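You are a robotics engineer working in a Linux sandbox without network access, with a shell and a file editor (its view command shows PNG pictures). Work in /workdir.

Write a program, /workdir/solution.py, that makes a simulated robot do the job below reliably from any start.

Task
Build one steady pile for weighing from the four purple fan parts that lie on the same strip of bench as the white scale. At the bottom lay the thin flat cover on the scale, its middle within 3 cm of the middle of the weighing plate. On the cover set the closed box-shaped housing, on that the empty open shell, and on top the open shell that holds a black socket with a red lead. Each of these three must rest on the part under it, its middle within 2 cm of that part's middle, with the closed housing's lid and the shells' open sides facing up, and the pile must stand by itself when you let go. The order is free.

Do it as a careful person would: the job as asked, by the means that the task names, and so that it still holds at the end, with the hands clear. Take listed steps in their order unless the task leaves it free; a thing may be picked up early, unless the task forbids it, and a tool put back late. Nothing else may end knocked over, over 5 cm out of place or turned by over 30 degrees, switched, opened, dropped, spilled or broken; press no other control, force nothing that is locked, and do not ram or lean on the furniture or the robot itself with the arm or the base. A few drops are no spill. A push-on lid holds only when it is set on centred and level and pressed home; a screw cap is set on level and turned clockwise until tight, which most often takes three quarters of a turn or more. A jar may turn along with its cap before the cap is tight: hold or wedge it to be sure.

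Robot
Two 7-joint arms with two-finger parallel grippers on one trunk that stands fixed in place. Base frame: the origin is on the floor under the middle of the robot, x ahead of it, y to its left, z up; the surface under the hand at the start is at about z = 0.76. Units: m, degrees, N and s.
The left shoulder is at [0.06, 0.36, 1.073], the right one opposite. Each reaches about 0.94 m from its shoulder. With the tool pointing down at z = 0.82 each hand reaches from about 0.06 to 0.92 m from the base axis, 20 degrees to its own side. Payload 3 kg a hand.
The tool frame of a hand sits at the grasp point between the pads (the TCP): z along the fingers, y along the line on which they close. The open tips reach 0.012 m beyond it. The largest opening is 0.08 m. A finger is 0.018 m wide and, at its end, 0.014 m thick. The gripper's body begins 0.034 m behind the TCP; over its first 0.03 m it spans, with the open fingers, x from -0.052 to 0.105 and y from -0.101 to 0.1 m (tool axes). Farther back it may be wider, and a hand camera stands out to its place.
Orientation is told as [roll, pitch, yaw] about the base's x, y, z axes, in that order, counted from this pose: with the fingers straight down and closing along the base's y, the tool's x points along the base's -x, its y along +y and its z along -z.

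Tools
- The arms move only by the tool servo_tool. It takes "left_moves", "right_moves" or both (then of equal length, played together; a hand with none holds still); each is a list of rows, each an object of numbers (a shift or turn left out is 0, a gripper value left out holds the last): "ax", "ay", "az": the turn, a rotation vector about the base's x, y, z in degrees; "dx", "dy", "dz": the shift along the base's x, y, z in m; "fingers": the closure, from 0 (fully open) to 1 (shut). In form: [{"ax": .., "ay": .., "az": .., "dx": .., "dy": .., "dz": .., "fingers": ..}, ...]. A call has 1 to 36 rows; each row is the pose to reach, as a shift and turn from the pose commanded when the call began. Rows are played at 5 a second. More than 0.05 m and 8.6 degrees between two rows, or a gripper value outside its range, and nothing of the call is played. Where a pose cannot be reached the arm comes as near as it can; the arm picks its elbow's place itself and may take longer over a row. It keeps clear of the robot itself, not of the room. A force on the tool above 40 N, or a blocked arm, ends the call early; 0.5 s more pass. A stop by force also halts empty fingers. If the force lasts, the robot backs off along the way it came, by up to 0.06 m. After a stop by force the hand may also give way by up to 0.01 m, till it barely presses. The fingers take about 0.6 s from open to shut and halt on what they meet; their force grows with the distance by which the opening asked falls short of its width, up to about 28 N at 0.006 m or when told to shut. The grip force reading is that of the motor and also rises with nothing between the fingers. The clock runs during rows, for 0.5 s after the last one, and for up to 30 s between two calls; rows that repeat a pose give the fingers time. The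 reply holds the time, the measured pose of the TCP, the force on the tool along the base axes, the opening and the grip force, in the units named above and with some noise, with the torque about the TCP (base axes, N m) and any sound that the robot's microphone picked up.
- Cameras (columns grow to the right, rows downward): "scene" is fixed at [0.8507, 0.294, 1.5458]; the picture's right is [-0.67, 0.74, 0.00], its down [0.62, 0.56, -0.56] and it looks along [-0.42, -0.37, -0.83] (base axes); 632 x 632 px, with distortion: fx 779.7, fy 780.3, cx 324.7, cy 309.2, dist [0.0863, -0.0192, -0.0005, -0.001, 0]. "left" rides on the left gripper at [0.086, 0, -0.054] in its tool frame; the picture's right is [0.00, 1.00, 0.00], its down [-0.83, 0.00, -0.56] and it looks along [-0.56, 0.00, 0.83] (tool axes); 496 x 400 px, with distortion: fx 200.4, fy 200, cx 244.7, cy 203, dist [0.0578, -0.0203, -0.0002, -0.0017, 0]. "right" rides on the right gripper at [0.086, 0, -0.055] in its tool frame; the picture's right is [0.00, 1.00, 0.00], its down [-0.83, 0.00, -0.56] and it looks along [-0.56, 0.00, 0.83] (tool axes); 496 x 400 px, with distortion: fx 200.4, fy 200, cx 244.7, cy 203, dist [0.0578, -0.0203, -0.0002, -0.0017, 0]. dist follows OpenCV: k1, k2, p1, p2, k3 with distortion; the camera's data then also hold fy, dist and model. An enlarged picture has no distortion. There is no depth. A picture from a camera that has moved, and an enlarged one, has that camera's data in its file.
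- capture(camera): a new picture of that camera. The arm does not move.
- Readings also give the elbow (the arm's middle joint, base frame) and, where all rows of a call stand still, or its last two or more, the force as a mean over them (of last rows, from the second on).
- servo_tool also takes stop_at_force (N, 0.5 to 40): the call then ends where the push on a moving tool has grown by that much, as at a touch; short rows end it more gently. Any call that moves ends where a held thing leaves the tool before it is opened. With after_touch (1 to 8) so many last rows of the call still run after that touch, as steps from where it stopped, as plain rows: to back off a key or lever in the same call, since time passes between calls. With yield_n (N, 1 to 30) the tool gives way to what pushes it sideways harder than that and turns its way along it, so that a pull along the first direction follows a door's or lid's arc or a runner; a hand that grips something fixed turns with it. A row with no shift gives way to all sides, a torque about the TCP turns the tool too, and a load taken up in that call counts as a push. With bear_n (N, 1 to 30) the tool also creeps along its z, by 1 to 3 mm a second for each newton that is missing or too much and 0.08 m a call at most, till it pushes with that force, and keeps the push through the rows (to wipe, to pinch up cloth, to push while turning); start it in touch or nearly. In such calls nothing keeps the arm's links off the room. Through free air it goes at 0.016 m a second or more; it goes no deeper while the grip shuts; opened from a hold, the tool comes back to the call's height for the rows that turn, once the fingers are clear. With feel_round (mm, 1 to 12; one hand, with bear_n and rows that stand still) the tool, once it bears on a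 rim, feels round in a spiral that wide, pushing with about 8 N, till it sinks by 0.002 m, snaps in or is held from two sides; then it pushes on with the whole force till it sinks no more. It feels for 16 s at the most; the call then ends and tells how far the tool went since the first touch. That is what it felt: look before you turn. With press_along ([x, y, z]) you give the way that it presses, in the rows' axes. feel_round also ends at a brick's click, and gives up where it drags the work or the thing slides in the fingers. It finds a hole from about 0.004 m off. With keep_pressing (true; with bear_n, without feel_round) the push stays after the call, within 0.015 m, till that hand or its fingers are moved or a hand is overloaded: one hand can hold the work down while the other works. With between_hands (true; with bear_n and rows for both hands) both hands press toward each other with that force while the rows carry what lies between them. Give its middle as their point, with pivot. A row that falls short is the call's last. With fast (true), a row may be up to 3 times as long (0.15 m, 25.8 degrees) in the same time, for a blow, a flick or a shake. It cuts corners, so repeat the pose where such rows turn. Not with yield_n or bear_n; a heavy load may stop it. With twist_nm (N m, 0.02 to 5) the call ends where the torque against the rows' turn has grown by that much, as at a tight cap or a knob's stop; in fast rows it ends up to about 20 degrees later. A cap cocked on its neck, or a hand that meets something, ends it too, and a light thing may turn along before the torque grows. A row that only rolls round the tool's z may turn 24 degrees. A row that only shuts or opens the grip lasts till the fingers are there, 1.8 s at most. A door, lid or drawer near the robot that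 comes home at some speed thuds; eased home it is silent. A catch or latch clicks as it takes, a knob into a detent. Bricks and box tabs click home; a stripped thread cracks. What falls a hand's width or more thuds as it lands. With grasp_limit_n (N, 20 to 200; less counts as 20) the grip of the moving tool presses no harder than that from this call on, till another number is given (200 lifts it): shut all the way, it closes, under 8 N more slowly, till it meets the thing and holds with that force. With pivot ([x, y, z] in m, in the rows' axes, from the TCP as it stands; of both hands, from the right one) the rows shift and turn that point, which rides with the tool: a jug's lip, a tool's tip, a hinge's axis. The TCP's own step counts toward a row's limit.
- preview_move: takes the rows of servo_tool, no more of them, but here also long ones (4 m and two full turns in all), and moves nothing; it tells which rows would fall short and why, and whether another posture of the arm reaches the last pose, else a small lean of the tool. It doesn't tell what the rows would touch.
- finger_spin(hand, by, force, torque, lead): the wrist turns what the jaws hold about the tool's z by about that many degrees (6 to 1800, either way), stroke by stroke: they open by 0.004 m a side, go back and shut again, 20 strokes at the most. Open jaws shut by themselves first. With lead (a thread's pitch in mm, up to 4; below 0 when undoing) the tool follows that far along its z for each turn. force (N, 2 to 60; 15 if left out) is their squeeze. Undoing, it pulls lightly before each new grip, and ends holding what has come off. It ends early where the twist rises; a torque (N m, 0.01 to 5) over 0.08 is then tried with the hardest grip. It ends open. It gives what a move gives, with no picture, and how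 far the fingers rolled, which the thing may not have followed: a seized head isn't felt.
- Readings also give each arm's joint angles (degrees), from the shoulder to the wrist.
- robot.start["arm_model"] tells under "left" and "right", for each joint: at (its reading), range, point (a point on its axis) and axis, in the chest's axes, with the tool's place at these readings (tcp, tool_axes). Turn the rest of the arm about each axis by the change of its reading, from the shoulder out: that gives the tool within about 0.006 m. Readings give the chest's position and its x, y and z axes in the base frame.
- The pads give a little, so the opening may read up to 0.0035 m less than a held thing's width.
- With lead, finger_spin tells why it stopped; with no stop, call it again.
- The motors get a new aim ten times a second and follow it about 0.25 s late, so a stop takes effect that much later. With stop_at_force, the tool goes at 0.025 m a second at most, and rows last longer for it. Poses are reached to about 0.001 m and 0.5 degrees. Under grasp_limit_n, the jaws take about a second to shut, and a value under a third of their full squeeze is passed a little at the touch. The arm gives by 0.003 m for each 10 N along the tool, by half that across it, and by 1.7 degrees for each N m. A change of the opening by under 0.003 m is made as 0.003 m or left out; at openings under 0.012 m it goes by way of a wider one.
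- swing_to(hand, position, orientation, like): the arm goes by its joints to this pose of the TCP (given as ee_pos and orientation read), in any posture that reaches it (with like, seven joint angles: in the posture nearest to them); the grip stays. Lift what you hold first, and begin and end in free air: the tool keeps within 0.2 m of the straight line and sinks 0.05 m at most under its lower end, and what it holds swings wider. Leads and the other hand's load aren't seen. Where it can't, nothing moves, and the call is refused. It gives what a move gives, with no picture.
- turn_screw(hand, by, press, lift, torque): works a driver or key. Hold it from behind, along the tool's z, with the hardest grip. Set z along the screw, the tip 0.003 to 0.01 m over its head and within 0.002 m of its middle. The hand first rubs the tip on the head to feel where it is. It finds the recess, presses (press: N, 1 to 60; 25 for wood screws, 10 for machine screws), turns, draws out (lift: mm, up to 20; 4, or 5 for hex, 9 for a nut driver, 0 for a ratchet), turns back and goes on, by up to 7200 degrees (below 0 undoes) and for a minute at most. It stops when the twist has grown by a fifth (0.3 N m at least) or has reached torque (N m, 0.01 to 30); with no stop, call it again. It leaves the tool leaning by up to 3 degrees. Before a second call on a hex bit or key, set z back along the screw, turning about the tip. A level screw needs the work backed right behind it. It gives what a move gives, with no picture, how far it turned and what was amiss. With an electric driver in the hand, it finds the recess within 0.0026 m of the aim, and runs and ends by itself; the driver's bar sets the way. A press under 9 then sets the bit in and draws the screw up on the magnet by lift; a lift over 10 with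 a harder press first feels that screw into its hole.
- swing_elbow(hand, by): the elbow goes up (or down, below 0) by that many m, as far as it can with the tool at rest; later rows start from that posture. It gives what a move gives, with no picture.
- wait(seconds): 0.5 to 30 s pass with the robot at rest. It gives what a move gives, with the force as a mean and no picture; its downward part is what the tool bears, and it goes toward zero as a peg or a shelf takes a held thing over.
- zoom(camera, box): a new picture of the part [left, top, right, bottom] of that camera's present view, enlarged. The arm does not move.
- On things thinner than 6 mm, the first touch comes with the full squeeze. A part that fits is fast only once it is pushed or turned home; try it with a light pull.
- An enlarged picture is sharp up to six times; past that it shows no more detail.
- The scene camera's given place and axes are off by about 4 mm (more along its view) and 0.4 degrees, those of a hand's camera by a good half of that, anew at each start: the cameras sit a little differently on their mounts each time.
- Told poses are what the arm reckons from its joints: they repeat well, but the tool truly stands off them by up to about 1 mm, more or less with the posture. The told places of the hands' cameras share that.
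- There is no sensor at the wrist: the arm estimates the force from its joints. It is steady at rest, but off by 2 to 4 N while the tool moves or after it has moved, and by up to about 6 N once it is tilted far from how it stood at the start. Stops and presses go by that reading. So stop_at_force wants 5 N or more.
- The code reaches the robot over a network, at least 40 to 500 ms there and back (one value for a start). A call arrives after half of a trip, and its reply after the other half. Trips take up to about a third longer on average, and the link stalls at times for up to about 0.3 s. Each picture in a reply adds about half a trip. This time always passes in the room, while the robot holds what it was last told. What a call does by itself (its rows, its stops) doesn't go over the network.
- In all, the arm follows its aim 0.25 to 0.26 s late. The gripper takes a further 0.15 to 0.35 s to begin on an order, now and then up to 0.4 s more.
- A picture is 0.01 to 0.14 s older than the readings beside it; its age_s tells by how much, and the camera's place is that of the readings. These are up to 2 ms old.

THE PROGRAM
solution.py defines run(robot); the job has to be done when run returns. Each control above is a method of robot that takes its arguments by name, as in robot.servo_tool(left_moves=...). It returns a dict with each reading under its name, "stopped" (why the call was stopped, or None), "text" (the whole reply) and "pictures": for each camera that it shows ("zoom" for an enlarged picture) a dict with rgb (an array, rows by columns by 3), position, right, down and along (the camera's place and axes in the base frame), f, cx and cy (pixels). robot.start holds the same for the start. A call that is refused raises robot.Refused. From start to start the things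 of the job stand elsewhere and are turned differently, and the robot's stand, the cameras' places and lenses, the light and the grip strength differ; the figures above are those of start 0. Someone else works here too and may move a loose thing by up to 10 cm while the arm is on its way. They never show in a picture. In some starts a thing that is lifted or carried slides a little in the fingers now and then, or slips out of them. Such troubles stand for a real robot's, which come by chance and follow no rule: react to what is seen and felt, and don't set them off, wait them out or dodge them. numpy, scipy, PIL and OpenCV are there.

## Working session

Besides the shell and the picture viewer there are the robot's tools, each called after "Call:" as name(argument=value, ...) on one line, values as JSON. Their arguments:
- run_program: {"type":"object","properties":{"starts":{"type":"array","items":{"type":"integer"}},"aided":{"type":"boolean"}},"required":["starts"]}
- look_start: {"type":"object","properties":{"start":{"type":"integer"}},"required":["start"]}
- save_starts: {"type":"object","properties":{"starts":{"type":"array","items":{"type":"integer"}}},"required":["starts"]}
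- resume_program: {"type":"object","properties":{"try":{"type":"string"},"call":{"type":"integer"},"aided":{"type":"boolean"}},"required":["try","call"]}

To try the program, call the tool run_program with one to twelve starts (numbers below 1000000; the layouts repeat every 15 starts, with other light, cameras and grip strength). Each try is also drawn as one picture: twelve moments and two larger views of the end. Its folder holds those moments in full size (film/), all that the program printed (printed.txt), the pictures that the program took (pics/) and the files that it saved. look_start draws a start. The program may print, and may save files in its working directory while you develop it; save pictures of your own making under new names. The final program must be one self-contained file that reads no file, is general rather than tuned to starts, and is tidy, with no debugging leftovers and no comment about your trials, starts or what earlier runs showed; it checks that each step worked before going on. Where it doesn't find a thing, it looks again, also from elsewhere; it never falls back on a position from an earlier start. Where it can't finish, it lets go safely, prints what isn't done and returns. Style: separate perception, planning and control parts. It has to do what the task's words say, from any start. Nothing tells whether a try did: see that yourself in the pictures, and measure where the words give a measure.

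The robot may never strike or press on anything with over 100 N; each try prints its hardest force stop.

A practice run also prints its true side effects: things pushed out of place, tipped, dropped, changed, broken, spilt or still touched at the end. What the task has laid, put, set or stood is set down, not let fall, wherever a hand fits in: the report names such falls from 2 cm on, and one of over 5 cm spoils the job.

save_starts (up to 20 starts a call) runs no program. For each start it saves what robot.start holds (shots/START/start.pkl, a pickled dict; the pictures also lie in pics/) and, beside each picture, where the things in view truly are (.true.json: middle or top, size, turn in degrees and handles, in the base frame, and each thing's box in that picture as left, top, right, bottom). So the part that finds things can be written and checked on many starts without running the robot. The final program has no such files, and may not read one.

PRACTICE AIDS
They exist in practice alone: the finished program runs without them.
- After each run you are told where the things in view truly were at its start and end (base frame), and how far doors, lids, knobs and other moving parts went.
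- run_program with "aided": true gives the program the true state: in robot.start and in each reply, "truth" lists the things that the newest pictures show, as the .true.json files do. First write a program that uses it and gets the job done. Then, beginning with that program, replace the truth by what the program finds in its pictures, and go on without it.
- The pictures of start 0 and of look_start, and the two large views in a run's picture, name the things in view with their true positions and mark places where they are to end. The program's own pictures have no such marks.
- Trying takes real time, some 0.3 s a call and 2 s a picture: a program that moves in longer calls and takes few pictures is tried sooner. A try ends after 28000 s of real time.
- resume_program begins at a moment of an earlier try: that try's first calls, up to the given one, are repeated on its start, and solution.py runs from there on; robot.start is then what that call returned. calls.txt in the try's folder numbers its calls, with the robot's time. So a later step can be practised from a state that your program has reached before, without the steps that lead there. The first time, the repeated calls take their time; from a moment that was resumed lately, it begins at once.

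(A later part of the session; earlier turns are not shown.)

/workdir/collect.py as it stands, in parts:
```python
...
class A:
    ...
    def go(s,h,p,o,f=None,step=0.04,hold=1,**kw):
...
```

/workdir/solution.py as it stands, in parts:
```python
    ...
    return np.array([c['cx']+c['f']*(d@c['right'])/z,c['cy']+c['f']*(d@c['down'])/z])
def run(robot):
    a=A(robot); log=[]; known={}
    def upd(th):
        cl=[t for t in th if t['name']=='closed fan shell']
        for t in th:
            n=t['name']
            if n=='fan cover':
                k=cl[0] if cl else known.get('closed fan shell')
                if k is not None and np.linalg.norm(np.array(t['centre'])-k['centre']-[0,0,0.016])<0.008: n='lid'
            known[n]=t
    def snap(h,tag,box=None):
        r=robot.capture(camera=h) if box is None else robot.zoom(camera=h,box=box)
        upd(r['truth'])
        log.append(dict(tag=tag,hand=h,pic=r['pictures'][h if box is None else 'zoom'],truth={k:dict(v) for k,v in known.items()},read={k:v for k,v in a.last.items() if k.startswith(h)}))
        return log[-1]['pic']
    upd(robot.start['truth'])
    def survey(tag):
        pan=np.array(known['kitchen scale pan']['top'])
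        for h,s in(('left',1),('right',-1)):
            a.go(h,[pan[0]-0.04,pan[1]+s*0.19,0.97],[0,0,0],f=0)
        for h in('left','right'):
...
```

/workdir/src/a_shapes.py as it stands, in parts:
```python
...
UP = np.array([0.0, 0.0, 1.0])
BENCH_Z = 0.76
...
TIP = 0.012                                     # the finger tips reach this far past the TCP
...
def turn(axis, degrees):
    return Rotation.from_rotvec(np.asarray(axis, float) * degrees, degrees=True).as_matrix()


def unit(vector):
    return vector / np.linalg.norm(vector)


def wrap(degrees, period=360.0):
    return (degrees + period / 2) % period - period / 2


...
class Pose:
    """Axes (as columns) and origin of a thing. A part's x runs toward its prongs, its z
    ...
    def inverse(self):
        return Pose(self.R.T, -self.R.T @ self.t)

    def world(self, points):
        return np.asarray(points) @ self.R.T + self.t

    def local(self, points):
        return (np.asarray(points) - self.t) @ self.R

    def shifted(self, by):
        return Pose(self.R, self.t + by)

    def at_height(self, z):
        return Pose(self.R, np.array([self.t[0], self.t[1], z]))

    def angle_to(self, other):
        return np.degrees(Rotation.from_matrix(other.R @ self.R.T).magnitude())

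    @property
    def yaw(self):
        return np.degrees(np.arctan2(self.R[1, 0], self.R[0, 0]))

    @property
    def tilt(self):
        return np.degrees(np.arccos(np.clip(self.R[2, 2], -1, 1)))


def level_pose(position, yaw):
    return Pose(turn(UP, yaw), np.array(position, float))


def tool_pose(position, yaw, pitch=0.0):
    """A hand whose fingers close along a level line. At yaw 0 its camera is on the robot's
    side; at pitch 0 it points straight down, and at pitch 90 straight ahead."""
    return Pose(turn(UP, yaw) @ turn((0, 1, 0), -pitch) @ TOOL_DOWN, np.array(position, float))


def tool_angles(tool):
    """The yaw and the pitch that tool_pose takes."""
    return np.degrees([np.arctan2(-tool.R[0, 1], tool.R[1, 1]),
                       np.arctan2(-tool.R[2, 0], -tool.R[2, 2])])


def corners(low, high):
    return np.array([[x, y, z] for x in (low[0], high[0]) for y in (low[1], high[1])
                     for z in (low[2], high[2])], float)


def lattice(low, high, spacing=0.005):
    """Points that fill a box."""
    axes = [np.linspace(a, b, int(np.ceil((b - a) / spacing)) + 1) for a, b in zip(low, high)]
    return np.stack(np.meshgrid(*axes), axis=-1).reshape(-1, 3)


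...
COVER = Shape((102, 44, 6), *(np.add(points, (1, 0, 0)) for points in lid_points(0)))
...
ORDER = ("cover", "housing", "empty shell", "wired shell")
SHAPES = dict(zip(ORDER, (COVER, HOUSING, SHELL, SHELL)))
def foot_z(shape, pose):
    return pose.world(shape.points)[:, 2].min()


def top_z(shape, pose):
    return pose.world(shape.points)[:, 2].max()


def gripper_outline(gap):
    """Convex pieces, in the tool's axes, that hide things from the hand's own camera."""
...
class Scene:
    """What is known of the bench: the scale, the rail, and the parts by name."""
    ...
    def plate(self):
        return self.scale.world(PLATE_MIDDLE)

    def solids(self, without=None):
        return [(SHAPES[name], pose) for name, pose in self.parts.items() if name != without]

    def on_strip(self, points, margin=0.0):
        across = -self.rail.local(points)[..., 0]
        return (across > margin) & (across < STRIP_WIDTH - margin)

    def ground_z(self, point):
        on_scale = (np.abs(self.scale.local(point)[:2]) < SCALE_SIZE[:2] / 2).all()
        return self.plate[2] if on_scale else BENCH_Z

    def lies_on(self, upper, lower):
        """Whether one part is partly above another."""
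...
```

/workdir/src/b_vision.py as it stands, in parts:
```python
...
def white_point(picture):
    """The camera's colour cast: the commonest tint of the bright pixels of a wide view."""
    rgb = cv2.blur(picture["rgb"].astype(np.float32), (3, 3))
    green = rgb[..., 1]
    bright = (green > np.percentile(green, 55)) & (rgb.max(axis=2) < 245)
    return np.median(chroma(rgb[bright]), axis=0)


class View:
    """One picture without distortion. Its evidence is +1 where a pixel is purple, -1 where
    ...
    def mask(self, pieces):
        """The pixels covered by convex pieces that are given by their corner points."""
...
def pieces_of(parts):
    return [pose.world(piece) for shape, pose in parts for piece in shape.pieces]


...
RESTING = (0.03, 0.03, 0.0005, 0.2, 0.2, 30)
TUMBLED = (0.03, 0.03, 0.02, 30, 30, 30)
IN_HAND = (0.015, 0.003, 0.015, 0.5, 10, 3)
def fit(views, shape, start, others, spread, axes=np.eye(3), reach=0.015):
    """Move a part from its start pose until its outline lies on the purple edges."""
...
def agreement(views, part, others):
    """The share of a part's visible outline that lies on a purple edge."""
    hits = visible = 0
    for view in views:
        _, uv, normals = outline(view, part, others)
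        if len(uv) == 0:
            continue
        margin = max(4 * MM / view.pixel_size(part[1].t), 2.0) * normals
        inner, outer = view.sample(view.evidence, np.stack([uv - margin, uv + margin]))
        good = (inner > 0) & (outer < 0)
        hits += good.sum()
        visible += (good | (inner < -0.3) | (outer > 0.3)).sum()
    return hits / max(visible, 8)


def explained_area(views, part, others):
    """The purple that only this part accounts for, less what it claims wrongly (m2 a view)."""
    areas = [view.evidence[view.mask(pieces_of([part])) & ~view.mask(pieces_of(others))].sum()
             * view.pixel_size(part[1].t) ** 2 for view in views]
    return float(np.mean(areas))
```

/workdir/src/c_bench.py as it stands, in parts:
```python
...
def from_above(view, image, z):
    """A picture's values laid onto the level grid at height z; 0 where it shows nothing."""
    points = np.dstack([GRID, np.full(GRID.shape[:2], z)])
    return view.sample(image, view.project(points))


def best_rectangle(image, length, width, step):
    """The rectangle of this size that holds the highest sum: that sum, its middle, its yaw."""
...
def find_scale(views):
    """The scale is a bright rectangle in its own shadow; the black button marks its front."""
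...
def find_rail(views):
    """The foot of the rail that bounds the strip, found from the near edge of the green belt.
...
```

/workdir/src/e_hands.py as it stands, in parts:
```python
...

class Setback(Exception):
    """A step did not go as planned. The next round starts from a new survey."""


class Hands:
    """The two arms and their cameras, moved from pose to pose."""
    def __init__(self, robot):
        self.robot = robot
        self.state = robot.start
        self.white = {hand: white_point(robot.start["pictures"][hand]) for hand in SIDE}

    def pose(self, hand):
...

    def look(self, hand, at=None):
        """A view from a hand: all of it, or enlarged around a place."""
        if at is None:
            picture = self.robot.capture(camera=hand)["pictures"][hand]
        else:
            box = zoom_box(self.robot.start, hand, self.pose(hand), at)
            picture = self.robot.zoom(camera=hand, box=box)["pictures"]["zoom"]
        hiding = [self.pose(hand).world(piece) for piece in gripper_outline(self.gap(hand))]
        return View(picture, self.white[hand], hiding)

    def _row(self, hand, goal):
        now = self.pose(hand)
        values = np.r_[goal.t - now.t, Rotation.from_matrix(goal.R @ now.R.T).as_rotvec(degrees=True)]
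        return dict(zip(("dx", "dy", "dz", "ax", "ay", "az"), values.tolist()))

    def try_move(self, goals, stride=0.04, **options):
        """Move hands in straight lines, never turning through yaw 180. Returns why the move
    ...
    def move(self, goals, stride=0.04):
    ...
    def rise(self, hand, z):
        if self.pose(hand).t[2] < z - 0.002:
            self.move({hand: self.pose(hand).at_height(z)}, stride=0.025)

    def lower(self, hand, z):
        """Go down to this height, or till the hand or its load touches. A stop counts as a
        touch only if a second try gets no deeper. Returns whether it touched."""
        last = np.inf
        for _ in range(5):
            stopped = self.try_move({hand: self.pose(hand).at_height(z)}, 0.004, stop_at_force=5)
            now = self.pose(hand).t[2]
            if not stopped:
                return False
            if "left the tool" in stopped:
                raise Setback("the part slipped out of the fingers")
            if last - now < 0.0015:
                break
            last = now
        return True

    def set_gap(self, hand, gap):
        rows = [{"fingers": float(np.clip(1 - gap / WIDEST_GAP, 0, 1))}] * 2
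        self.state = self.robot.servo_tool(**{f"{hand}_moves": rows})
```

```bash
cd /workdir; git init -q 2>/dev/null; mv src/e_hands.py src/f_hands.py; python - <<'E'
s=open('src/f_hands.py').read()
a=s.index('    def look('); b=s.index('    def _row')
s=s[:a]+'''    def look(self, hand, enlarged=False):
        if enlarged:
            lens = self.robot.start["pictures"][hand]
            box = [round(lens[centre] + sign * reach * lens["f"])
                   for sign in (-1, 1) for centre, reach in (("cx", 0.5), ("cy", 0.4))]
            picture = self.robot.zoom(camera=hand, box=box)["pictures"]["zoom"]
        else:
            picture = self.robot.capture(camera=hand)["pictures"][hand]
        hiding = [self.pose(hand).world(piece) for piece in gripper_outline(self.gap(hand))]
        return View(picture, self.white[hand], hiding)

    def viewpoint(self, hand, place, yaw):
        """The pose from which a hand's camera has a place in the middle of its picture."""
        return tool_pose(place - tool_pose(np.zeros(3), yaw).world(self.focus[hand]), yaw)

'''+s[b:]
s=s.replace('''        self.white = {hand: white_point(robot.start["pictures"][hand]) for hand in SIDE}
''','''        self.white, self.focus = {}, {}
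        for hand in SIDE:
            picture = robot.start["pictures"][hand]
            ahead = np.add(picture["position"], np.multiply(picture["along"], VIEW_DISTANCE))
            self.white[hand] = white_point(picture)
            self.focus[hand] = self.pose(hand).local(ahead)
''')
s=s.replace('''class Setback''','''VIEW_DISTANCE = 0.26
TRAVEL_Z = 0.92     # an empty hand at this height passes over the whole pile


class Setback''')
open('src/f_hands.py','w').write(s)
E
cat > src/e_plan.py <<'E'


# ======================================================================================
# Planning: what is left to do, and how a part can be taken
# ======================================================================================

SIDE = {"left": 1, "right": -1}
YAW_LIMIT = 125
BODY_ABOVE_TIPS = 0.046


@dataclass
class Grasp:
    tool: Pose
    gap: float


@dataclass
class Carry:
    """Take a part and set it down level, lid or open side up, at a target."""
    name: str
    grasp: Grasp
    target: Pose


@dataclass
class Drag:
    """Press the finger tips on a part and slide it along the bench."""
    name: str
    grasp: Grasp
    shift: np.ndarray


@dataclass
class Topple:
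    """Push with shut fingers high against a part that stands on a narrow face."""
    name: str
    tool: Pose
    shift: np.ndarray


def hand_for(scene, point):
    return "left" if point[1] > scene.plate[1] else "right"


def pile_pose(scene, level):
    """Where the part of this level belongs. The top shell lies across the one below it, so
    that it rests on both of that one's thin walls."""
    height = SHAPES[ORDER[level]].height
    if level == 0:
        return level_pose(scene.plate + UP * height / 2, 0)
    below = scene.parts[ORDER[level - 1]]
    z = scene.plate[2] + sum(SHAPES[name].height for name in ORDER[:level]) + height / 2
    return level_pose([*below.t[:2], z], below.yaw + (90 if level == len(ORDER) - 1 else 0))


def finished_levels(scene):
    """How many parts, from the bottom up, lie well where they belong."""
    for level, name in enumerate(ORDER):
        if name not in scene.parts:
            return level
        pose = scene.parts[name]
        miss = pose.t - pile_pose(scene, level).t
        tilt = min(pose.tilt, 180 - pose.tilt) if level == 0 else pose.tilt
        if tilt > 5 or abs(miss[2]) > 0.008 or np.hypot(*miss[:2]) > (0.011 if level else 0.018):
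            return level
    return len(ORDER)


def obstacle_points(scene, without):
    """Points in everything that stands on the strip, the scale's button included."""
    half = SCALE_SIZE / 2
    button = lattice((-0.012, -0.012, 0.004), (0.012, 0.012, 0.004)) + SCALE_BUTTON
    rail = lattice((0, -0.7, RAIL_HEIGHT), (RAIL_WIDTH, 0.7, RAIL_HEIGHT))
    return np.vstack([scene.scale.world(lattice(half * (-1, -1, 1), half)),
                      scene.scale.world(button), scene.rail.world(rail),
                      *(pose.world(shape.filling) for shape, pose in scene.solids(without))])


def tip_floor(obstacles, tool, gap):
    """The least height to which the tips of a hand can be brought straight down."""
    x, y, _ = tool.local(obstacles).T
    body = (x > -0.06) & (x < 0.118) & (np.abs(y) < 0.11)
    finger = np.interp(np.abs(y) - gap / 2, (0.017, 0.018, 0.04), (0, 0.014, 0.042), right=np.inf)
    room = np.minimum(np.where(body, BODY_ABOVE_TIPS - 0.004, np.inf),
                      np.where(np.abs(x) < 0.014, finger, np.inf))
    return max((obstacles[:, 2] - room).max(), BENCH_Z)


def reachable_yaws(yaw):
    return [way for way in (wrap(yaw), wrap(yaw + 180)) if abs(way) <= YAW_LIMIT]


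def plan_grasp(scene, name, pose, blocked=()):
    """The best grasp from above across a part's width: deep, near its middle, with room to
    spare, and unlike the grasps that were blocked before. None if the fingers don't fit."""
    shape = SHAPES[name]
    obstacles = obstacle_points(scene, name)
    pile_is_tall = obstacles[:, 2].max() > BENCH_Z + BODY_ABOVE_TIPS
    best, least_cost = None, np.inf
    for along in (-0.005, 0.005, -0.015, 0.015, -0.025, -0.035):
        section = pose.world(corners(*np.outer((-0.5, 0.5), shape.size * (0, 1, 1))) + (along, 0, 0))
        middle = section.mean(axis=0)
        foot, lower_rim = section[:, 2].min(), section[:4, 2].reshape(2, 2).max(axis=1).min()
        for yaw in reachable_yaws(pose.yaw):
            tool = tool_pose(middle, yaw)
            width = np.ptp(tool.local(section)[:, 1])
            camera_outward = tool.R[:, 0] @ unit(middle - scene.plate) > 0
            for room in (0.010, 0.006):
                gap = min(width + 2 * room, WIDEST_GAP)
                tips = max(tip_floor(obstacles, tool, gap), foot) + (0 if shape is COVER else 0.003)
                if lower_rim - tips < min(0.012, 0.6 * shape.height):
                    continue
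                cost = (tips - foot) + 0.3 * abs(along + 0.005) + (0.010 - room)
                cost += 0.002 * (camera_outward != pile_is_tall)
                cost += sum(0.02 * (old.angle_to(tool) < 45) for old in blocked
                            if np.linalg.norm((old.t - middle)[:2]) < 0.02)
                if cost < least_cost:
                    best, least_cost = Grasp(tool.at_height(tips + TIP), gap), cost
    return best


def crowding(obstacles, shape, pose, margin=0.004):
    """How many obstacle points lie within a part's outline, higher than its foot."""
    inside = (np.abs(pose.local(obstacles)[:, :2]) < shape.size[:2] / 2 + margin).all(axis=1)
    return (inside & (obstacles[:, 2] > foot_z(shape, pose) + 0.003)).sum()


def plan_drag(scene, name):
    """The shortest slide along the bench to where a part can be grasped."""
    shape, pose = SHAPES[name], scene.parts[name]
    obstacles = obstacle_points(scene, name)
    flat = level_pose([*pose.t[:2], BENCH_Z + shape.height / 2], pose.yaw)
    is_open = shape is SHELL and pose.tilt < 90
    gap = shape.size[1] - 0.016 if is_open else 0.0
    tools = [tool_pose(pose.world((-0.005, 0, 0)) + UP * (shape.height / 2 + TIP), yaw)
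             for yaw in reachable_yaws(pose.yaw)]
    best, least_cost = None, np.inf
    for heading in range(0, 360, 30):
        way, crowded = turn(UP, heading)[:, 0], crowding(obstacles, shape, flat)
        for distance in np.arange(0.01, 0.12, 0.01):
            end = flat.shifted(way * distance)
            before, crowded = crowded, crowding(obstacles, shape, end)
            tools_free = [tool for tool in tools if tool.t[2] - TIP + 0.004 > max(
                tip_floor(obstacles, tool.shifted(way * d), gap) for d in (0, distance))]
            if crowded > 1.2 * before or not tools_free or not scene.on_strip(end.t, 0.035):
                break
            if crowding(obstacles, shape, end, 0.012) == 0 and plan_grasp(scene, name, end):
                if distance < least_cost:
                    best, least_cost = Drag(name, Grasp(tools_free[0], gap), way * distance), distance
                break
    return best


def plan_topple(scene, name):
    """Tip a standing part onto its bottom, or else onto its other broad face."""
    shape, pose = SHAPES[name], scene.parts[name]
    obstacles = obstacle_points(scene, name)
    top = top_z(shape, pose)
    tall = top - foot_z(shape, pose)
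    tips = top - 0.2 * tall
    for sign in (1, -1):
        way = -sign * unit(pose.R[:, 2] * (1, 1, 0))
        heading = np.degrees(np.arctan2(way[1], way[0]))
        start = pose.t - way * (shape.height / 2 + 0.02)
        shift = way * (0.011 + shape.height)
        landing = level_pose(pose.t + way * (shape.height + tall) / 2, heading + 90 * (tall < 0.07))
        landing = landing.at_height(foot_z(shape, pose) + shape.height / 2)
        if crowding(obstacles, shape, landing, -0.008) or not scene.on_strip(landing.t, 0.02):
            continue
        for yaw in reachable_yaws(heading):
            tool = tool_pose([*start[:2], tips + TIP], yaw)
            if max(tip_floor(obstacles, tool.shifted(s), 0) for s in (0, shift)) < tips - 0.002:
                return Topple(name, tool, shift)
    return None


def parking_pose(scene, name, free_places):
    """Of the places on the bench where parts have lain, the nearest that is free now."""
    shape, now = SHAPES[name], scene.parts[name].t
    obstacles = obstacle_points(scene, name)
    poses = [place.at_height(BENCH_Z + shape.height / 2) for place in free_places]
    return min(poses, key=lambda pose: crowding(obstacles, shape, pose, 0.025)
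               + np.linalg.norm(pose.t - now))


def plan_step(scene, free_places, blocked):
    """The next step toward the finished pile, or None if there is no way on. Stray parts
    near the plate are cleared first, and so is whatever keeps the fingers from a part."""
    level = finished_levels(scene)
    strays = [name for name in ORDER[level + 1:]
              if np.linalg.norm((scene.parts[name].t - scene.plate)[:2]) < 0.13]
    name = max(strays, key=lambda n: scene.parts[n].t[2]) if strays else ORDER[level]
    passed = []
    while True:
        pose = scene.parts[name]
        passed.append(name)
        rest = [other for other in ORDER if other not in passed]
        hindering = [other for other in rest if scene.lies_on(other, name)]
        if not hindering:
            goal = passed == [ORDER[level]]
            target = pile_pose(scene, level) if goal else parking_pose(scene, name, free_places)
            if abs(pose.tilt - 90) < 45:
                step = plan_topple(scene, name)
            elif grasp := plan_grasp(scene, name, pose, blocked):
                step = Carry(name, grasp, target)
            else:
                step = plan_drag(scene, name)
            if step:
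                return step
            hindering = [other for other in rest
                         if np.linalg.norm((scene.parts[other].t - pose.t)[:2]) < 0.17]
        if not hindering:
            return None
        name = max(hindering, key=lambda n: top_z(SHAPES[n], scene.parts[n]))
E
cat > src/g_job.py <<'E'


class Job:
    """Surveys the bench and carries out the planned steps."""

    def __init__(self, robot):
        self.hands = Hands(robot)
        self.scene = None
        self.free_places = []
        self.blocked = []

    # ---- looking

    def lookout(self, hand, aside=0.17, back=0.04, z=0.99, yaw=0):
        middle = self.scene.plate if self.scene else (0.6, 0.0)
        return tool_pose([middle[0] - back, middle[1] + SIDE[hand] * aside, z], SIDE[hand] * yaw)

    def go_over(self, hand, pose):
        """Bring an empty hand to a pose at travelling height, with the other out of the way."""
        other = other_hand(hand)
        self.hands.rise(hand, TRAVEL_Z)
        self.hands.move({other: self.lookout(other, aside=0.33, z=1.05, yaw=-30),
                         hand: pose.at_height(max(pose.t[2], TRAVEL_Z))})

    def overview(self, **place):
        for hand in SIDE:
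            self.hands.rise(hand, TRAVEL_Z)
        self.hands.move({hand: self.lookout(hand, **place) for hand in SIDE})
        for hand in SIDE:
            if self.hands.gap(hand) < 0.06:
                self.hands.set_gap(hand, WIDEST_GAP)
        return [self.hands.look(hand) for hand in SIDE]

    def inspect(self, place):
        """Enlarged views of a place from three sides."""
        hand, views = hand_for(self.scene, place), []
        for yaw in (-95, 0, 95):
            self.go_over(hand, self.hands.viewpoint(hand, place, yaw * SIDE[hand]))
            views.append(self.hands.look(hand, enlarged=True))
        return views

    def survey(self):
        """Bring the scene up to date. What is not where it was is searched for, from further
        lookouts if need be."""
        for place in LOOKOUTS:
            views = self.overview(**place)
            scale, rail = find_scale(views), find_rail(views)
            if scale is None or (rail is None and self.scene is None):
                continue
            self.scene = follow(views, self.scene, scale, rail)
            tried = []
            while len(self.scene.parts) < len(ORDER) and len(tried) < 2 * len(ORDER):
                spot = stray_purple(views, self.scene, tried)
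                if spot is None:
                    break
                found = identify(self.inspect(spot), self.scene, spot)
                if found:
                    self.scene.parts[found[0]] = found[1]
                    self.note_free_place(found[1])
                else:
                    tried.append(spot)
            if len(self.scene.parts) == len(ORDER):
                return
        missing = [name for name in ORDER if name not in self.scene.parts] if self.scene else ["scale"]
        raise Setback("could not find the " + " and the ".join(missing))

    def note_free_place(self, pose):
        if pose.tilt < 5 and np.linalg.norm((pose.t - self.scene.plate)[:2]) > 0.16:
            self.free_places.append(level_pose(pose.t, pose.yaw))

    def check_part(self, hand, name):
        """Look at a part from close by and refine its pose."""
        view = self.hands.look(hand)
        pose = confirm([view], name, self.scene)
        if pose is None:
            del self.scene.parts[name]
            raise Setback(f"the {name} has moved")
        self.scene.parts[name] = pose
        return view

    # ---- handling

    def approach(self, hand, name, grasp):
        """Come down to just above a part and see that it is still there."""
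        self.hands.set_gap(hand, grasp.gap)
        self.go_over(hand, grasp.tool)
        above = max(top_z(SHAPES[name], self.scene.parts[name]) + TIP + 0.012, grasp.tool.t[2])
        self.hands.move({hand: grasp.tool.at_height(min(above + 0.04, TRAVEL_Z))}, stride=0.025)
        if self.hands.lower(hand, above):
            self.blocked.append(grasp.tool)
            raise Setback(f"something is in the way above the {name}")
        self.check_part(hand, name)

    def pick(self, hand, name, grasp):
        """Grip a part. Returns its pose in the hand, and the same as the camera judges it."""
        hands, shape = self.hands, SHAPES[name]
        planned = self.scene.parts[name]
        self.approach(hand, name, grasp)
        seen = self.scene.parts[name]
        tool = (seen @ planned.inverse() @ grasp.tool)
        tool = tool_pose([*tool.t[:2], grasp.tool.t[2]], tool_angles(tool)[0])
        hands.move({hand: tool.at_height(hands.pose(hand).t[2])})
        # The thin cover needs the tips right at the surface, so they feel for it.
        if hands.lower(hand, tool.t[2] - 0.003 * (shape is COVER)):
            if hands.pose(hand).t[2] > tool.t[2] + min(0.008, shape.height / 2):
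                self.blocked.append(tool)
                raise Setback(f"the fingers did not get down beside the {name}")
            hands.move({hand: hands.pose(hand).shifted(UP * 0.7 * MM)})
        view = self.check_part(hand, name)
        tool, pose = hands.pose(hand), self.scene.parts[name]
        hands.set_gap(hand, 0)
        if not self.holds(hand, name):
            hands.set_gap(hand, grasp.gap)
            raise Setback(f"the grip on the {name} failed")
        del self.scene.parts[name]
        judged = fit([view], shape, pose, self.scene.solids(), IN_HAND, tool.R)
        return squared(tool.inverse() @ pose), squared(tool.inverse() @ judged)

    def holds(self, hand, name):
        return abs(self.hands.gap(hand) - SHAPES[name].size[1] + MM) < 0.005

    def move_held(self, hand, name, tool):
        stopped = self.hands.try_move({hand: tool}, stride=0.02)
        if not self.holds(hand, name) or "left the tool" in (stopped or ""):
            raise Setback(f"the {name} slipped out of the fingers")
        if stopped or np.linalg.norm(self.hands.pose(hand).t - tool.t) > 0.006:
            raise Setback(f"the {name} could not be carried: {stopped}")

    def carry(self, step):
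        name, shape = step.name, SHAPES[step.name]
        hand = hand_for(self.scene, self.scene.parts[name].t)
        grip, judged = self.pick(hand, name, step.grasp)
        if grip.R[2, 2] > 0 and shape is not COVER:
            hand, grip = self.turn_over(hand, name, grip)
            judged = grip
        tool = self.hands.pose(hand)
        goal = release_pose(self.scene, step.target, grip, tool)
        z = carrying_height(self.scene, shape, grip, tool, goal)
        self.move_held(hand, name, tool.at_height(max(z, tool.t[2])))
        self.move_held(hand, name, goal.at_height(z))
        self.put_down(hand, name, grip, judged, step.target)

    def put_down(self, hand, name, grip, judged, target):
        """See how the part now sits in the fingers, lower it till it touches, and let go."""
        hands, shape = self.hands, SHAPES[name]
        view, tool = hands.look(hand), hands.pose(hand)
        grip = slid_grip(view, shape, tool, grip, judged, self.scene.solids())
        goal = release_pose(self.scene, target, grip, tool)
        self.move_held(hand, name, goal.at_height(tool.t[2]))
        if not hands.lower(hand, goal.t[2] - 0.012):
            raise Setback(f"nothing is under the {name}")
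        if not self.holds(hand, name):
            raise Setback(f"the {name} slipped out of the fingers")
        laid = hands.pose(hand) @ grip
        hands.set_gap(hand, shape.size[1] + 0.018)
        self.scene.parts[name] = levelled(laid).at_height(target.t[2])
        hands.rise(hand, TRAVEL_Z)

    def turn_over(self, hand, name, grip):
        """Pass an upside-down part to the other hand, which takes it from the opposite face."""
        hands, taker = self.hands, other_hand(hand)
        giving, taking = handover_poses(self.scene, hand, grip)
        hands.set_gap(taker, 0.07)
        self.move_held(hand, name, hands.pose(hand).at_height(giving.t[2]))
        self.move_held(hand, name, giving)
        hands.move({taker: taking.shifted(-0.08 * taking.R[:, 2])})
        hands.move({taker: taking}, stride=0.01)
        hands.set_gap(taker, 0)
        if not self.holds(taker, name):
            hands.set_gap(taker, 0.07)
            hands.move({taker: taking.shifted(-0.08 * taking.R[:, 2])})
            raise Setback(f"the {name} could not be passed from hand to hand")
        hands.set_gap(hand, 0.07)
        hands.move({hand: giving.shifted(-0.08 * giving.R[:, 2])})
        hands.move({hand: self.lookout(hand, aside=0.33, z=1.05, yaw=-30)})
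        self.move_held(taker, name, tool_pose(taking.t, tool_angles(taking)[0]))
        return taker, taking.inverse() @ giving @ grip

    def drag(self, step):
        hands, hand = self.hands, hand_for(self.scene, self.scene.parts[step.name].t)
        self.approach(hand, step.name, step.grasp)
        pose = self.scene.parts.pop(step.name)
        if not hands.lower(hand, pose.t[2] + TIP - 0.006):
            raise Setback(f"the fingers missed the {step.name}")
        hands.try_move({hand: hands.pose(hand).shifted(step.shift)}, stride=0.004, bear_n=6)

    def topple(self, step):
        hands, hand = self.hands, hand_for(self.scene, self.scene.parts.pop(step.name).t)
        hands.set_gap(hand, 0)
        self.go_over(hand, step.tool)
        if hands.lower(hand, step.tool.t[2]):
            raise Setback(f"the fingers did not get down beside the {step.name}")
        hands.try_move({hand: step.tool.shifted(step.shift)}, stride=0.004, stop_at_force=8)

    def empty_hands(self):
        """Set down whatever a hand still holds."""
        for hand in SIDE:
            ...

    def work(self):
        """One round. Returns whether the pile stands finished."""
        self.survey()
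        if finished_levels(self.scene) == len(ORDER):
            return True
        step = plan_step(self.scene, self.free_places, self.blocked)
        if step is None:
            raise Setback("no part can be taken where it lies")
        {Carry: self.carry, Drag: self.drag, Topple: self.topple}[type(step)](step)
        return False
E
```

```text
(no output)
```

```bash
cd /workdir; cat > src/d_parts.py <<'E'


LEAST_AGREEMENT = 0.72
LEAST_PURPLE = 0.0008       # m2; a smaller patch is not worth a closer look
FACES = [turn((1, 0, 0), roll) for roll in (0, 180, 90, -90)] + [turn((0, 1, 0), -90)]


def confirm(views, name, scene):
    """The refined pose of a part that is still about where it was, or else None."""
    shape, others = SHAPES[name], scene.solids(without=name)
    pose = fit(views, shape, scene.parts[name], others, RESTING)
    if DEBUG: print(f'   confirm {name} {agreement(views, (shape, pose), others):.2f}', np.round((pose.t - scene.parts[name].t) * 1000))
    return pose if agreement(views, (shape, pose), others) > LEAST_AGREEMENT else None


def has_tipped(views, name, scene):
    """Whether a part lies clearly more tilted, higher or lower than it was thought to."""
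    pose = scene.parts[name]
    free = fit(views, SHAPES[name], pose, scene.solids(without=name), TUMBLED, reach=0.008)
    if DEBUG: print(f'   tipped {name} {np.degrees(np.arccos(free.R[:, 2] @ pose.R[:, 2])):.1f} {(free.t[2] - pose.t[2]) * 1000:.1f}')
    return free.R[:, 2] @ pose.R[:, 2] < np.cos(np.radians(6)) or abs(free.t[2] - pose.t[2]) > 0.007


def follow(views, scene, scale):
    """Keep in the scene the parts that the views confirm, and those that these lie on."""
    on_scale = [name for name, pose in scene.parts.items() if scene.ground_z(pose.t) > BENCH_Z]
    if np.linalg.norm(scale.t - scene.scale.t) > 0.015:
        for name in on_scale:
            scene.parts[name] = scale @ scene.scale.inverse() @ scene.parts[name]
    scene.scale = scale
    for name in sorted(scene.parts, key=lambda name: -scene.parts[name].t[2]):
        if any(scene.lies_on(other, name) for other in scene.parts if other != name):
            continue
        scene.parts[name] = confirm(views, name, scene)
        if scene.parts[name] is None or (name in on_scale and has_tipped(views, name, scene)):
            del scene.parts[name]


def stray_purple(views, scene, allowed):
    """The place and direction of the largest patch of purple on the strip that no known part
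    accounts for, or None. `allowed` tells in which cells of the grid to search."""
    cells = np.dstack([GRID, np.zeros(GRID.shape[:2])])
    allowed = allowed & scene.on_strip(cells, -0.02)
    over_scale = np.linalg.norm(GRID - scene.plate[:2], axis=2) < 0.15
    clear = [view.seen & ~ndimage.binary_dilation(view.mask(pieces_of(scene.solids())), iterations=3)
             for view in views]
    best, most = None, LEAST_PURPLE
    for height in (0.003, 0.016, 0.03, 0.045, 0.07, 0.095):
        z = BENCH_Z + height
        total = sum(from_above(view, view.evidence * open_, z) for view, open_ in zip(views, clear))
        count = sum(from_above(view, view.seen, z) for view in views)
        purple = np.maximum(total / np.maximum(count, 1), -0.3) * allowed
        area, middle, yaw = best_rectangle(purple * (over_scale | (height < 0.02)), 0.095, 0.04, 15)
        if area * CELL ** 2 > most:
            best, most = level_pose([*middle, z], yaw), area * CELL ** 2
    return best


def resting_z(scene, point):
    """The height of whatever a thing at this place would lie on."""
    tops = [top_z(shape, pose) for shape, pose in scene.solids()
            if (np.abs(pose.local(point)[:2]) < shape.size[:2] / 2).all()]
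    return max([scene.ground_z(point), *tops])


def levelled(pose):
    """The nearest pose in which one face lies flat."""
    axis = np.abs(pose.R[2]).argmax()
    upward = pose.R[:, axis] * np.sign(pose.R[2, axis])
    return Pose(Rotation.align_vectors([UP], [upward])[0].as_matrix() @ pose.R, pose.t)


def set_on(shape, pose, z):
    return pose.shifted(UP * (z - foot_z(shape, pose)))


def candidate_poses(views, scene, shape, patch):
    """A shape fitted to a purple patch from each face that it may rest on."""
    others = scene.solids()
    for face in FACES[:2] if shape is COVER else FACES:
        for yaw in range(0, 360, 90 if face is FACES[-1] else 180):
            start = Pose(turn(UP, patch.yaw + yaw) @ face, patch.t)
            start = set_on(shape, start, resting_z(scene, patch.t))
            start = fit(views, shape, start, others, RESTING, reach=0.025)
            pose = fit(views, shape, start, others, TUMBLED)
            flat = set_on(shape, levelled(pose), resting_z(scene, pose.t))
            if flat.angle_to(pose) < 4 and abs(flat.t[2] - pose.t[2]) < 0.005:
                pose = fit(views, shape, flat, others, RESTING, reach=0.005)
            yield pose


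def identify(views, scene, spot):
    """Which missing part lies at a spot, and how: its name and pose, or None."""
    patch = stray_purple(views, scene, np.linalg.norm(GRID - spot[:2], axis=2) < 0.1)
    if patch is None:
        return None
    missing = [name for name in ORDER if name not in scene.parts]
    others = scene.solids()
    poses = {shape: list(candidate_poses(views, scene, shape, patch))
             for shape in {SHAPES[name] for name in missing}}
    options = []
    for name in missing:
        for pose in poses[SHAPES[name]]:
            part = (SHAPES[name], pose)
            options.append((explained_area(views, part, others) * looks_like(views, name, pose, others), name, pose))
    _, name, pose = max(options, key=lambda option: option[0])
    if DEBUG: print('   identify', [(n, round(s * 1e4, 1), round(p.tilt), round(p.yaw)) for s, n, p in sorted(options, key=lambda o: -o[0])[:4]], round(agreement(views, (SHAPES[name], pose), others), 2))
    return (name, pose) if agreement(views, (SHAPES[name], pose), others) > LEAST_AGREEMENT else None


def looks_like(views, name, pose, others):
    return 1


def squared(grip):
    """A part's pose in the tool's axes once the shut fingers have centred and aligned it."""
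    x, y = unit(grip.R[:, 0] * (1, 0, 1)), np.array([0, np.sign(grip.R[1, 1]), 0])
    return Pose(np.c_[x, y, np.cross(x, y)], grip.t * (1, 0, 1))


def seen_grip(view, shape, tool, grip, others):
    """A held part's pose in the tool's axes, as the hand's camera judges it."""
    return squared(tool.inverse() @ fit([view], shape, tool @ grip, others, IN_HAND, tool.R, 0.025))
E
sed -i 's/    return hits \/ max(visible, 8)/    return (hits + 3) \/ (visible + 3)/' src/b_vision.py
cat >> src/e_plan.py <<'E'


def release_pose(scene, target, grip, now):
    """The hand's pose that puts a held part level on the target, either end first."""
    pitch = -np.degrees(np.arctan(grip.R[2, 0] / grip.R[0, 0]))
    obstacles = obstacle_points(scene, None)
    tools = [tool_pose(np.zeros(3), yaw, pitch * (abs(pitch) > 4)) for yaw in reachable_yaws(target.yaw)]
    tools = [tool.shifted(target.t - tool.world(grip.t)) for tool in tools]
    return min(tools, key=lambda tool: 1e4 * max(tip_floor(obstacles, tool, 0.06) + TIP - tool.t[2], 0)
               + abs(tool_angles(tool)[0]) + 0.3 * abs(tool_angles(tool)[0] - tool_angles(now)[0]))


def carrying_height(scene, shape, grip, tool):
    """High enough to clear everything even if the part slides down to the finger tips."""
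    hang = tool.t[2] - foot_z(shape, tool @ grip)
    return obstacle_points(scene, None)[:, 2].max() + hang + shape.height + 0.006


def handover_poses(scene, tool, grip):
    """The poses of the giving and the taking hand, which face each other over the strip.
    The taker grips the same two sides, a finger's width and more toward the part's middle."""
    side = SIDE[hand_for(scene, tool.t)]
    place = [scene.plate[0] - 0.03, scene.plate[1] + side * 0.15, 1.0]
    ...
E
cat > dev_run.py <<'E'

import pickle
LOG=[]
_look=Hands.look
def _logged(self,hand,enlarged=False):
    class R:
        def __init__(s,r): s.r=r; s.start=r.start
        def capture(s,**k): s.rep=s.r.capture(**k); return s.rep
        def zoom(s,**k): s.rep=s.r.zoom(**k); return s.rep
    real=self.robot; self.robot=r=R(real)
    try: v=_look(self,hand,enlarged)
    finally: self.robot=real
    import inspect as I
    LOG.append(dict(tag='/'.join(f.function for f in I.stack(0)[1:4] if f.function[0]!='<'),hand=hand,pic=r.rep['pictures']['zoom' if enlarged else hand],white=self.white[hand],
        truth=r.rep.get('truth'),read={k:x for k,x in self.state.items() if k.startswith(hand) or k=='time'},
        scene=None if JOB.scene is None else dict(scale=(JOB.scene.scale.R,JOB.scene.scale.t),rail=(JOB.scene.rail.R,JOB.scene.rail.t),parts={n:(p.R,p.t) for n,p in JOB.scene.parts.items()})))
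    return v
Hands.look=_logged
_init=Job.__init__
def _jinit(self,robot):
    global JOB; JOB=self; _init(self,robot)
Job.__init__=_jinit
np.set_printoptions(precision=3,suppress=True,linewidth=160)
_run=run
def run(robot):
    try: _run(robot)
    finally: pickle.dump(LOG,open('log.pkl','wb'))
E
python - <<'E'
s=open('/workdir/src/g_job.py').read()
a=s.index('    def survey(self)'); b=s.index('    def note_free_place')
s=s[:a]+'''    def survey(self):
        """Bring the scene up to date. What is not where it was is searched for, from further
        lookouts if need be."""
        for place in LOOKOUTS:
            views = self.overview(**place)
            scale = find_scale(views)
            rail = self.scene.rail if self.scene else find_rail(views)
            if scale is None or rail is None:
                continue
            self.scene = self.scene or Scene(scale, rail)
            follow(views, self.scene, scale)
            self.search(views)
            if not self.scene.missing:
                return
        missing = self.scene.missing if self.scene else ["scale"]
        raise Setback("could not find the " + " and the ".join(missing or ["scale"]))

    def search(self, views):
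        """Take a closer look at each stray patch of purple while parts are missing."""
        allowed = np.ones(GRID.shape[:2], bool)
        while self.scene.missing and (patch := stray_purple(views, self.scene, allowed)):
            found = identify(self.inspect(patch.t), self.scene, patch.t)
            if found:
                self.scene.parts[found[0]] = found[1]
                self.note_free_place(found[1])
            if not found or np.linalg.norm(found[1].t - patch.t) > 0.02:
                allowed &= np.linalg.norm(GRID - patch.t[:2], axis=2) > 0.06

'''+s[b:]
s=s.replace('''        judged = fit([view], shape, pose, self.scene.solids(), IN_HAND, tool.R)
        return squared(tool.inverse() @ pose), squared(tool.inverse() @ judged)
''','''        grip = tool.inverse() @ pose
        return squared(grip), seen_grip(view, shape, tool, grip, self.scene.solids())
''')
s=s.replace("grip = slid_grip(view, shape, tool, grip, judged, self.scene.solids())","slide = seen_grip(view, shape, tool, judged, self.scene.solids()) @ judged.inverse()\n        if DEBUG: print('   slide', np.round(((slide @ grip).t - grip.t) * 1000), round((slide @ grip).angle_to(grip), 1))\n        grip = slide @ grip")
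s=s.replace("carrying_height(self.scene, shape, grip, tool, goal)","carrying_height(self.scene, shape, grip, tool)")
s=s.replace('''class Job:''','''LOOKOUTS = ({}, dict(aside=0.3, back=0.0, z=1.08), dict(aside=0.2, back=-0.03, z=1.0, yaw=-70),
            dict(aside=0.2, back=0.1, z=1.12, yaw=30))
MOST_ROUNDS = 24


def other_hand(hand):
    return "right" if hand == "left" else "left"


class Job:''')
s=s.replace('''        {Carry: self''','''        if DEBUG: print(round(self.hands.state['time']), type(step).__name__, step.name, self.scene.parts[step.name].t, getattr(step, 'grasp', None) and (tool_angles(step.grasp.tool), step.grasp.tool.t, round(step.grasp.gap, 3)))
        {Carry: self''')
s+='''

def run(robot):
    job = Job(robot)
    for _ in range(MOST_ROUNDS):
        try:
            if job.work():
                print("The pile stands on the scale.")
                return
        except (Setback, robot.Refused) as setback:
            print(f"Setback: {setback}.")
            job.empty_hands()
'''
open('/workdir/src/g_job.py','w').write(s)
s=open('/workdir/src/a_shapes.py').read()
s=s.replace('''    def solids(self''','''    @property
    def missing(self):
        return [name for name in ORDER if name not in self.parts]

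    def solids(self''')
open('/workdir/src/a_shapes.py','w').write(s)
E
cat > mk.sh <<'E'
#!/bin/bash
# dev build: mk.sh [extra file]
( cat src/*.py; echo; echo "DEBUG=True"; [ -n "$1" ] && cat $1; cat dev_run.py ) > solution.py
python -c "import ast;ast.parse(open('solution.py').read())"
E
chmod +x mk.sh
cat > x_inspect.py <<'E'
def run(robot):
    job=Job(robot); views=job.overview()
    job.scene=Scene(find_scale(views),find_rail(views))
    job.search(views)
    print({n:(p.t,round(p.yaw),round(p.tilt)) for n,p in job.scene.parts.items()})
    views=job.overview()
E
./mk.sh x_inspect.py
```

```text
(no output)
```

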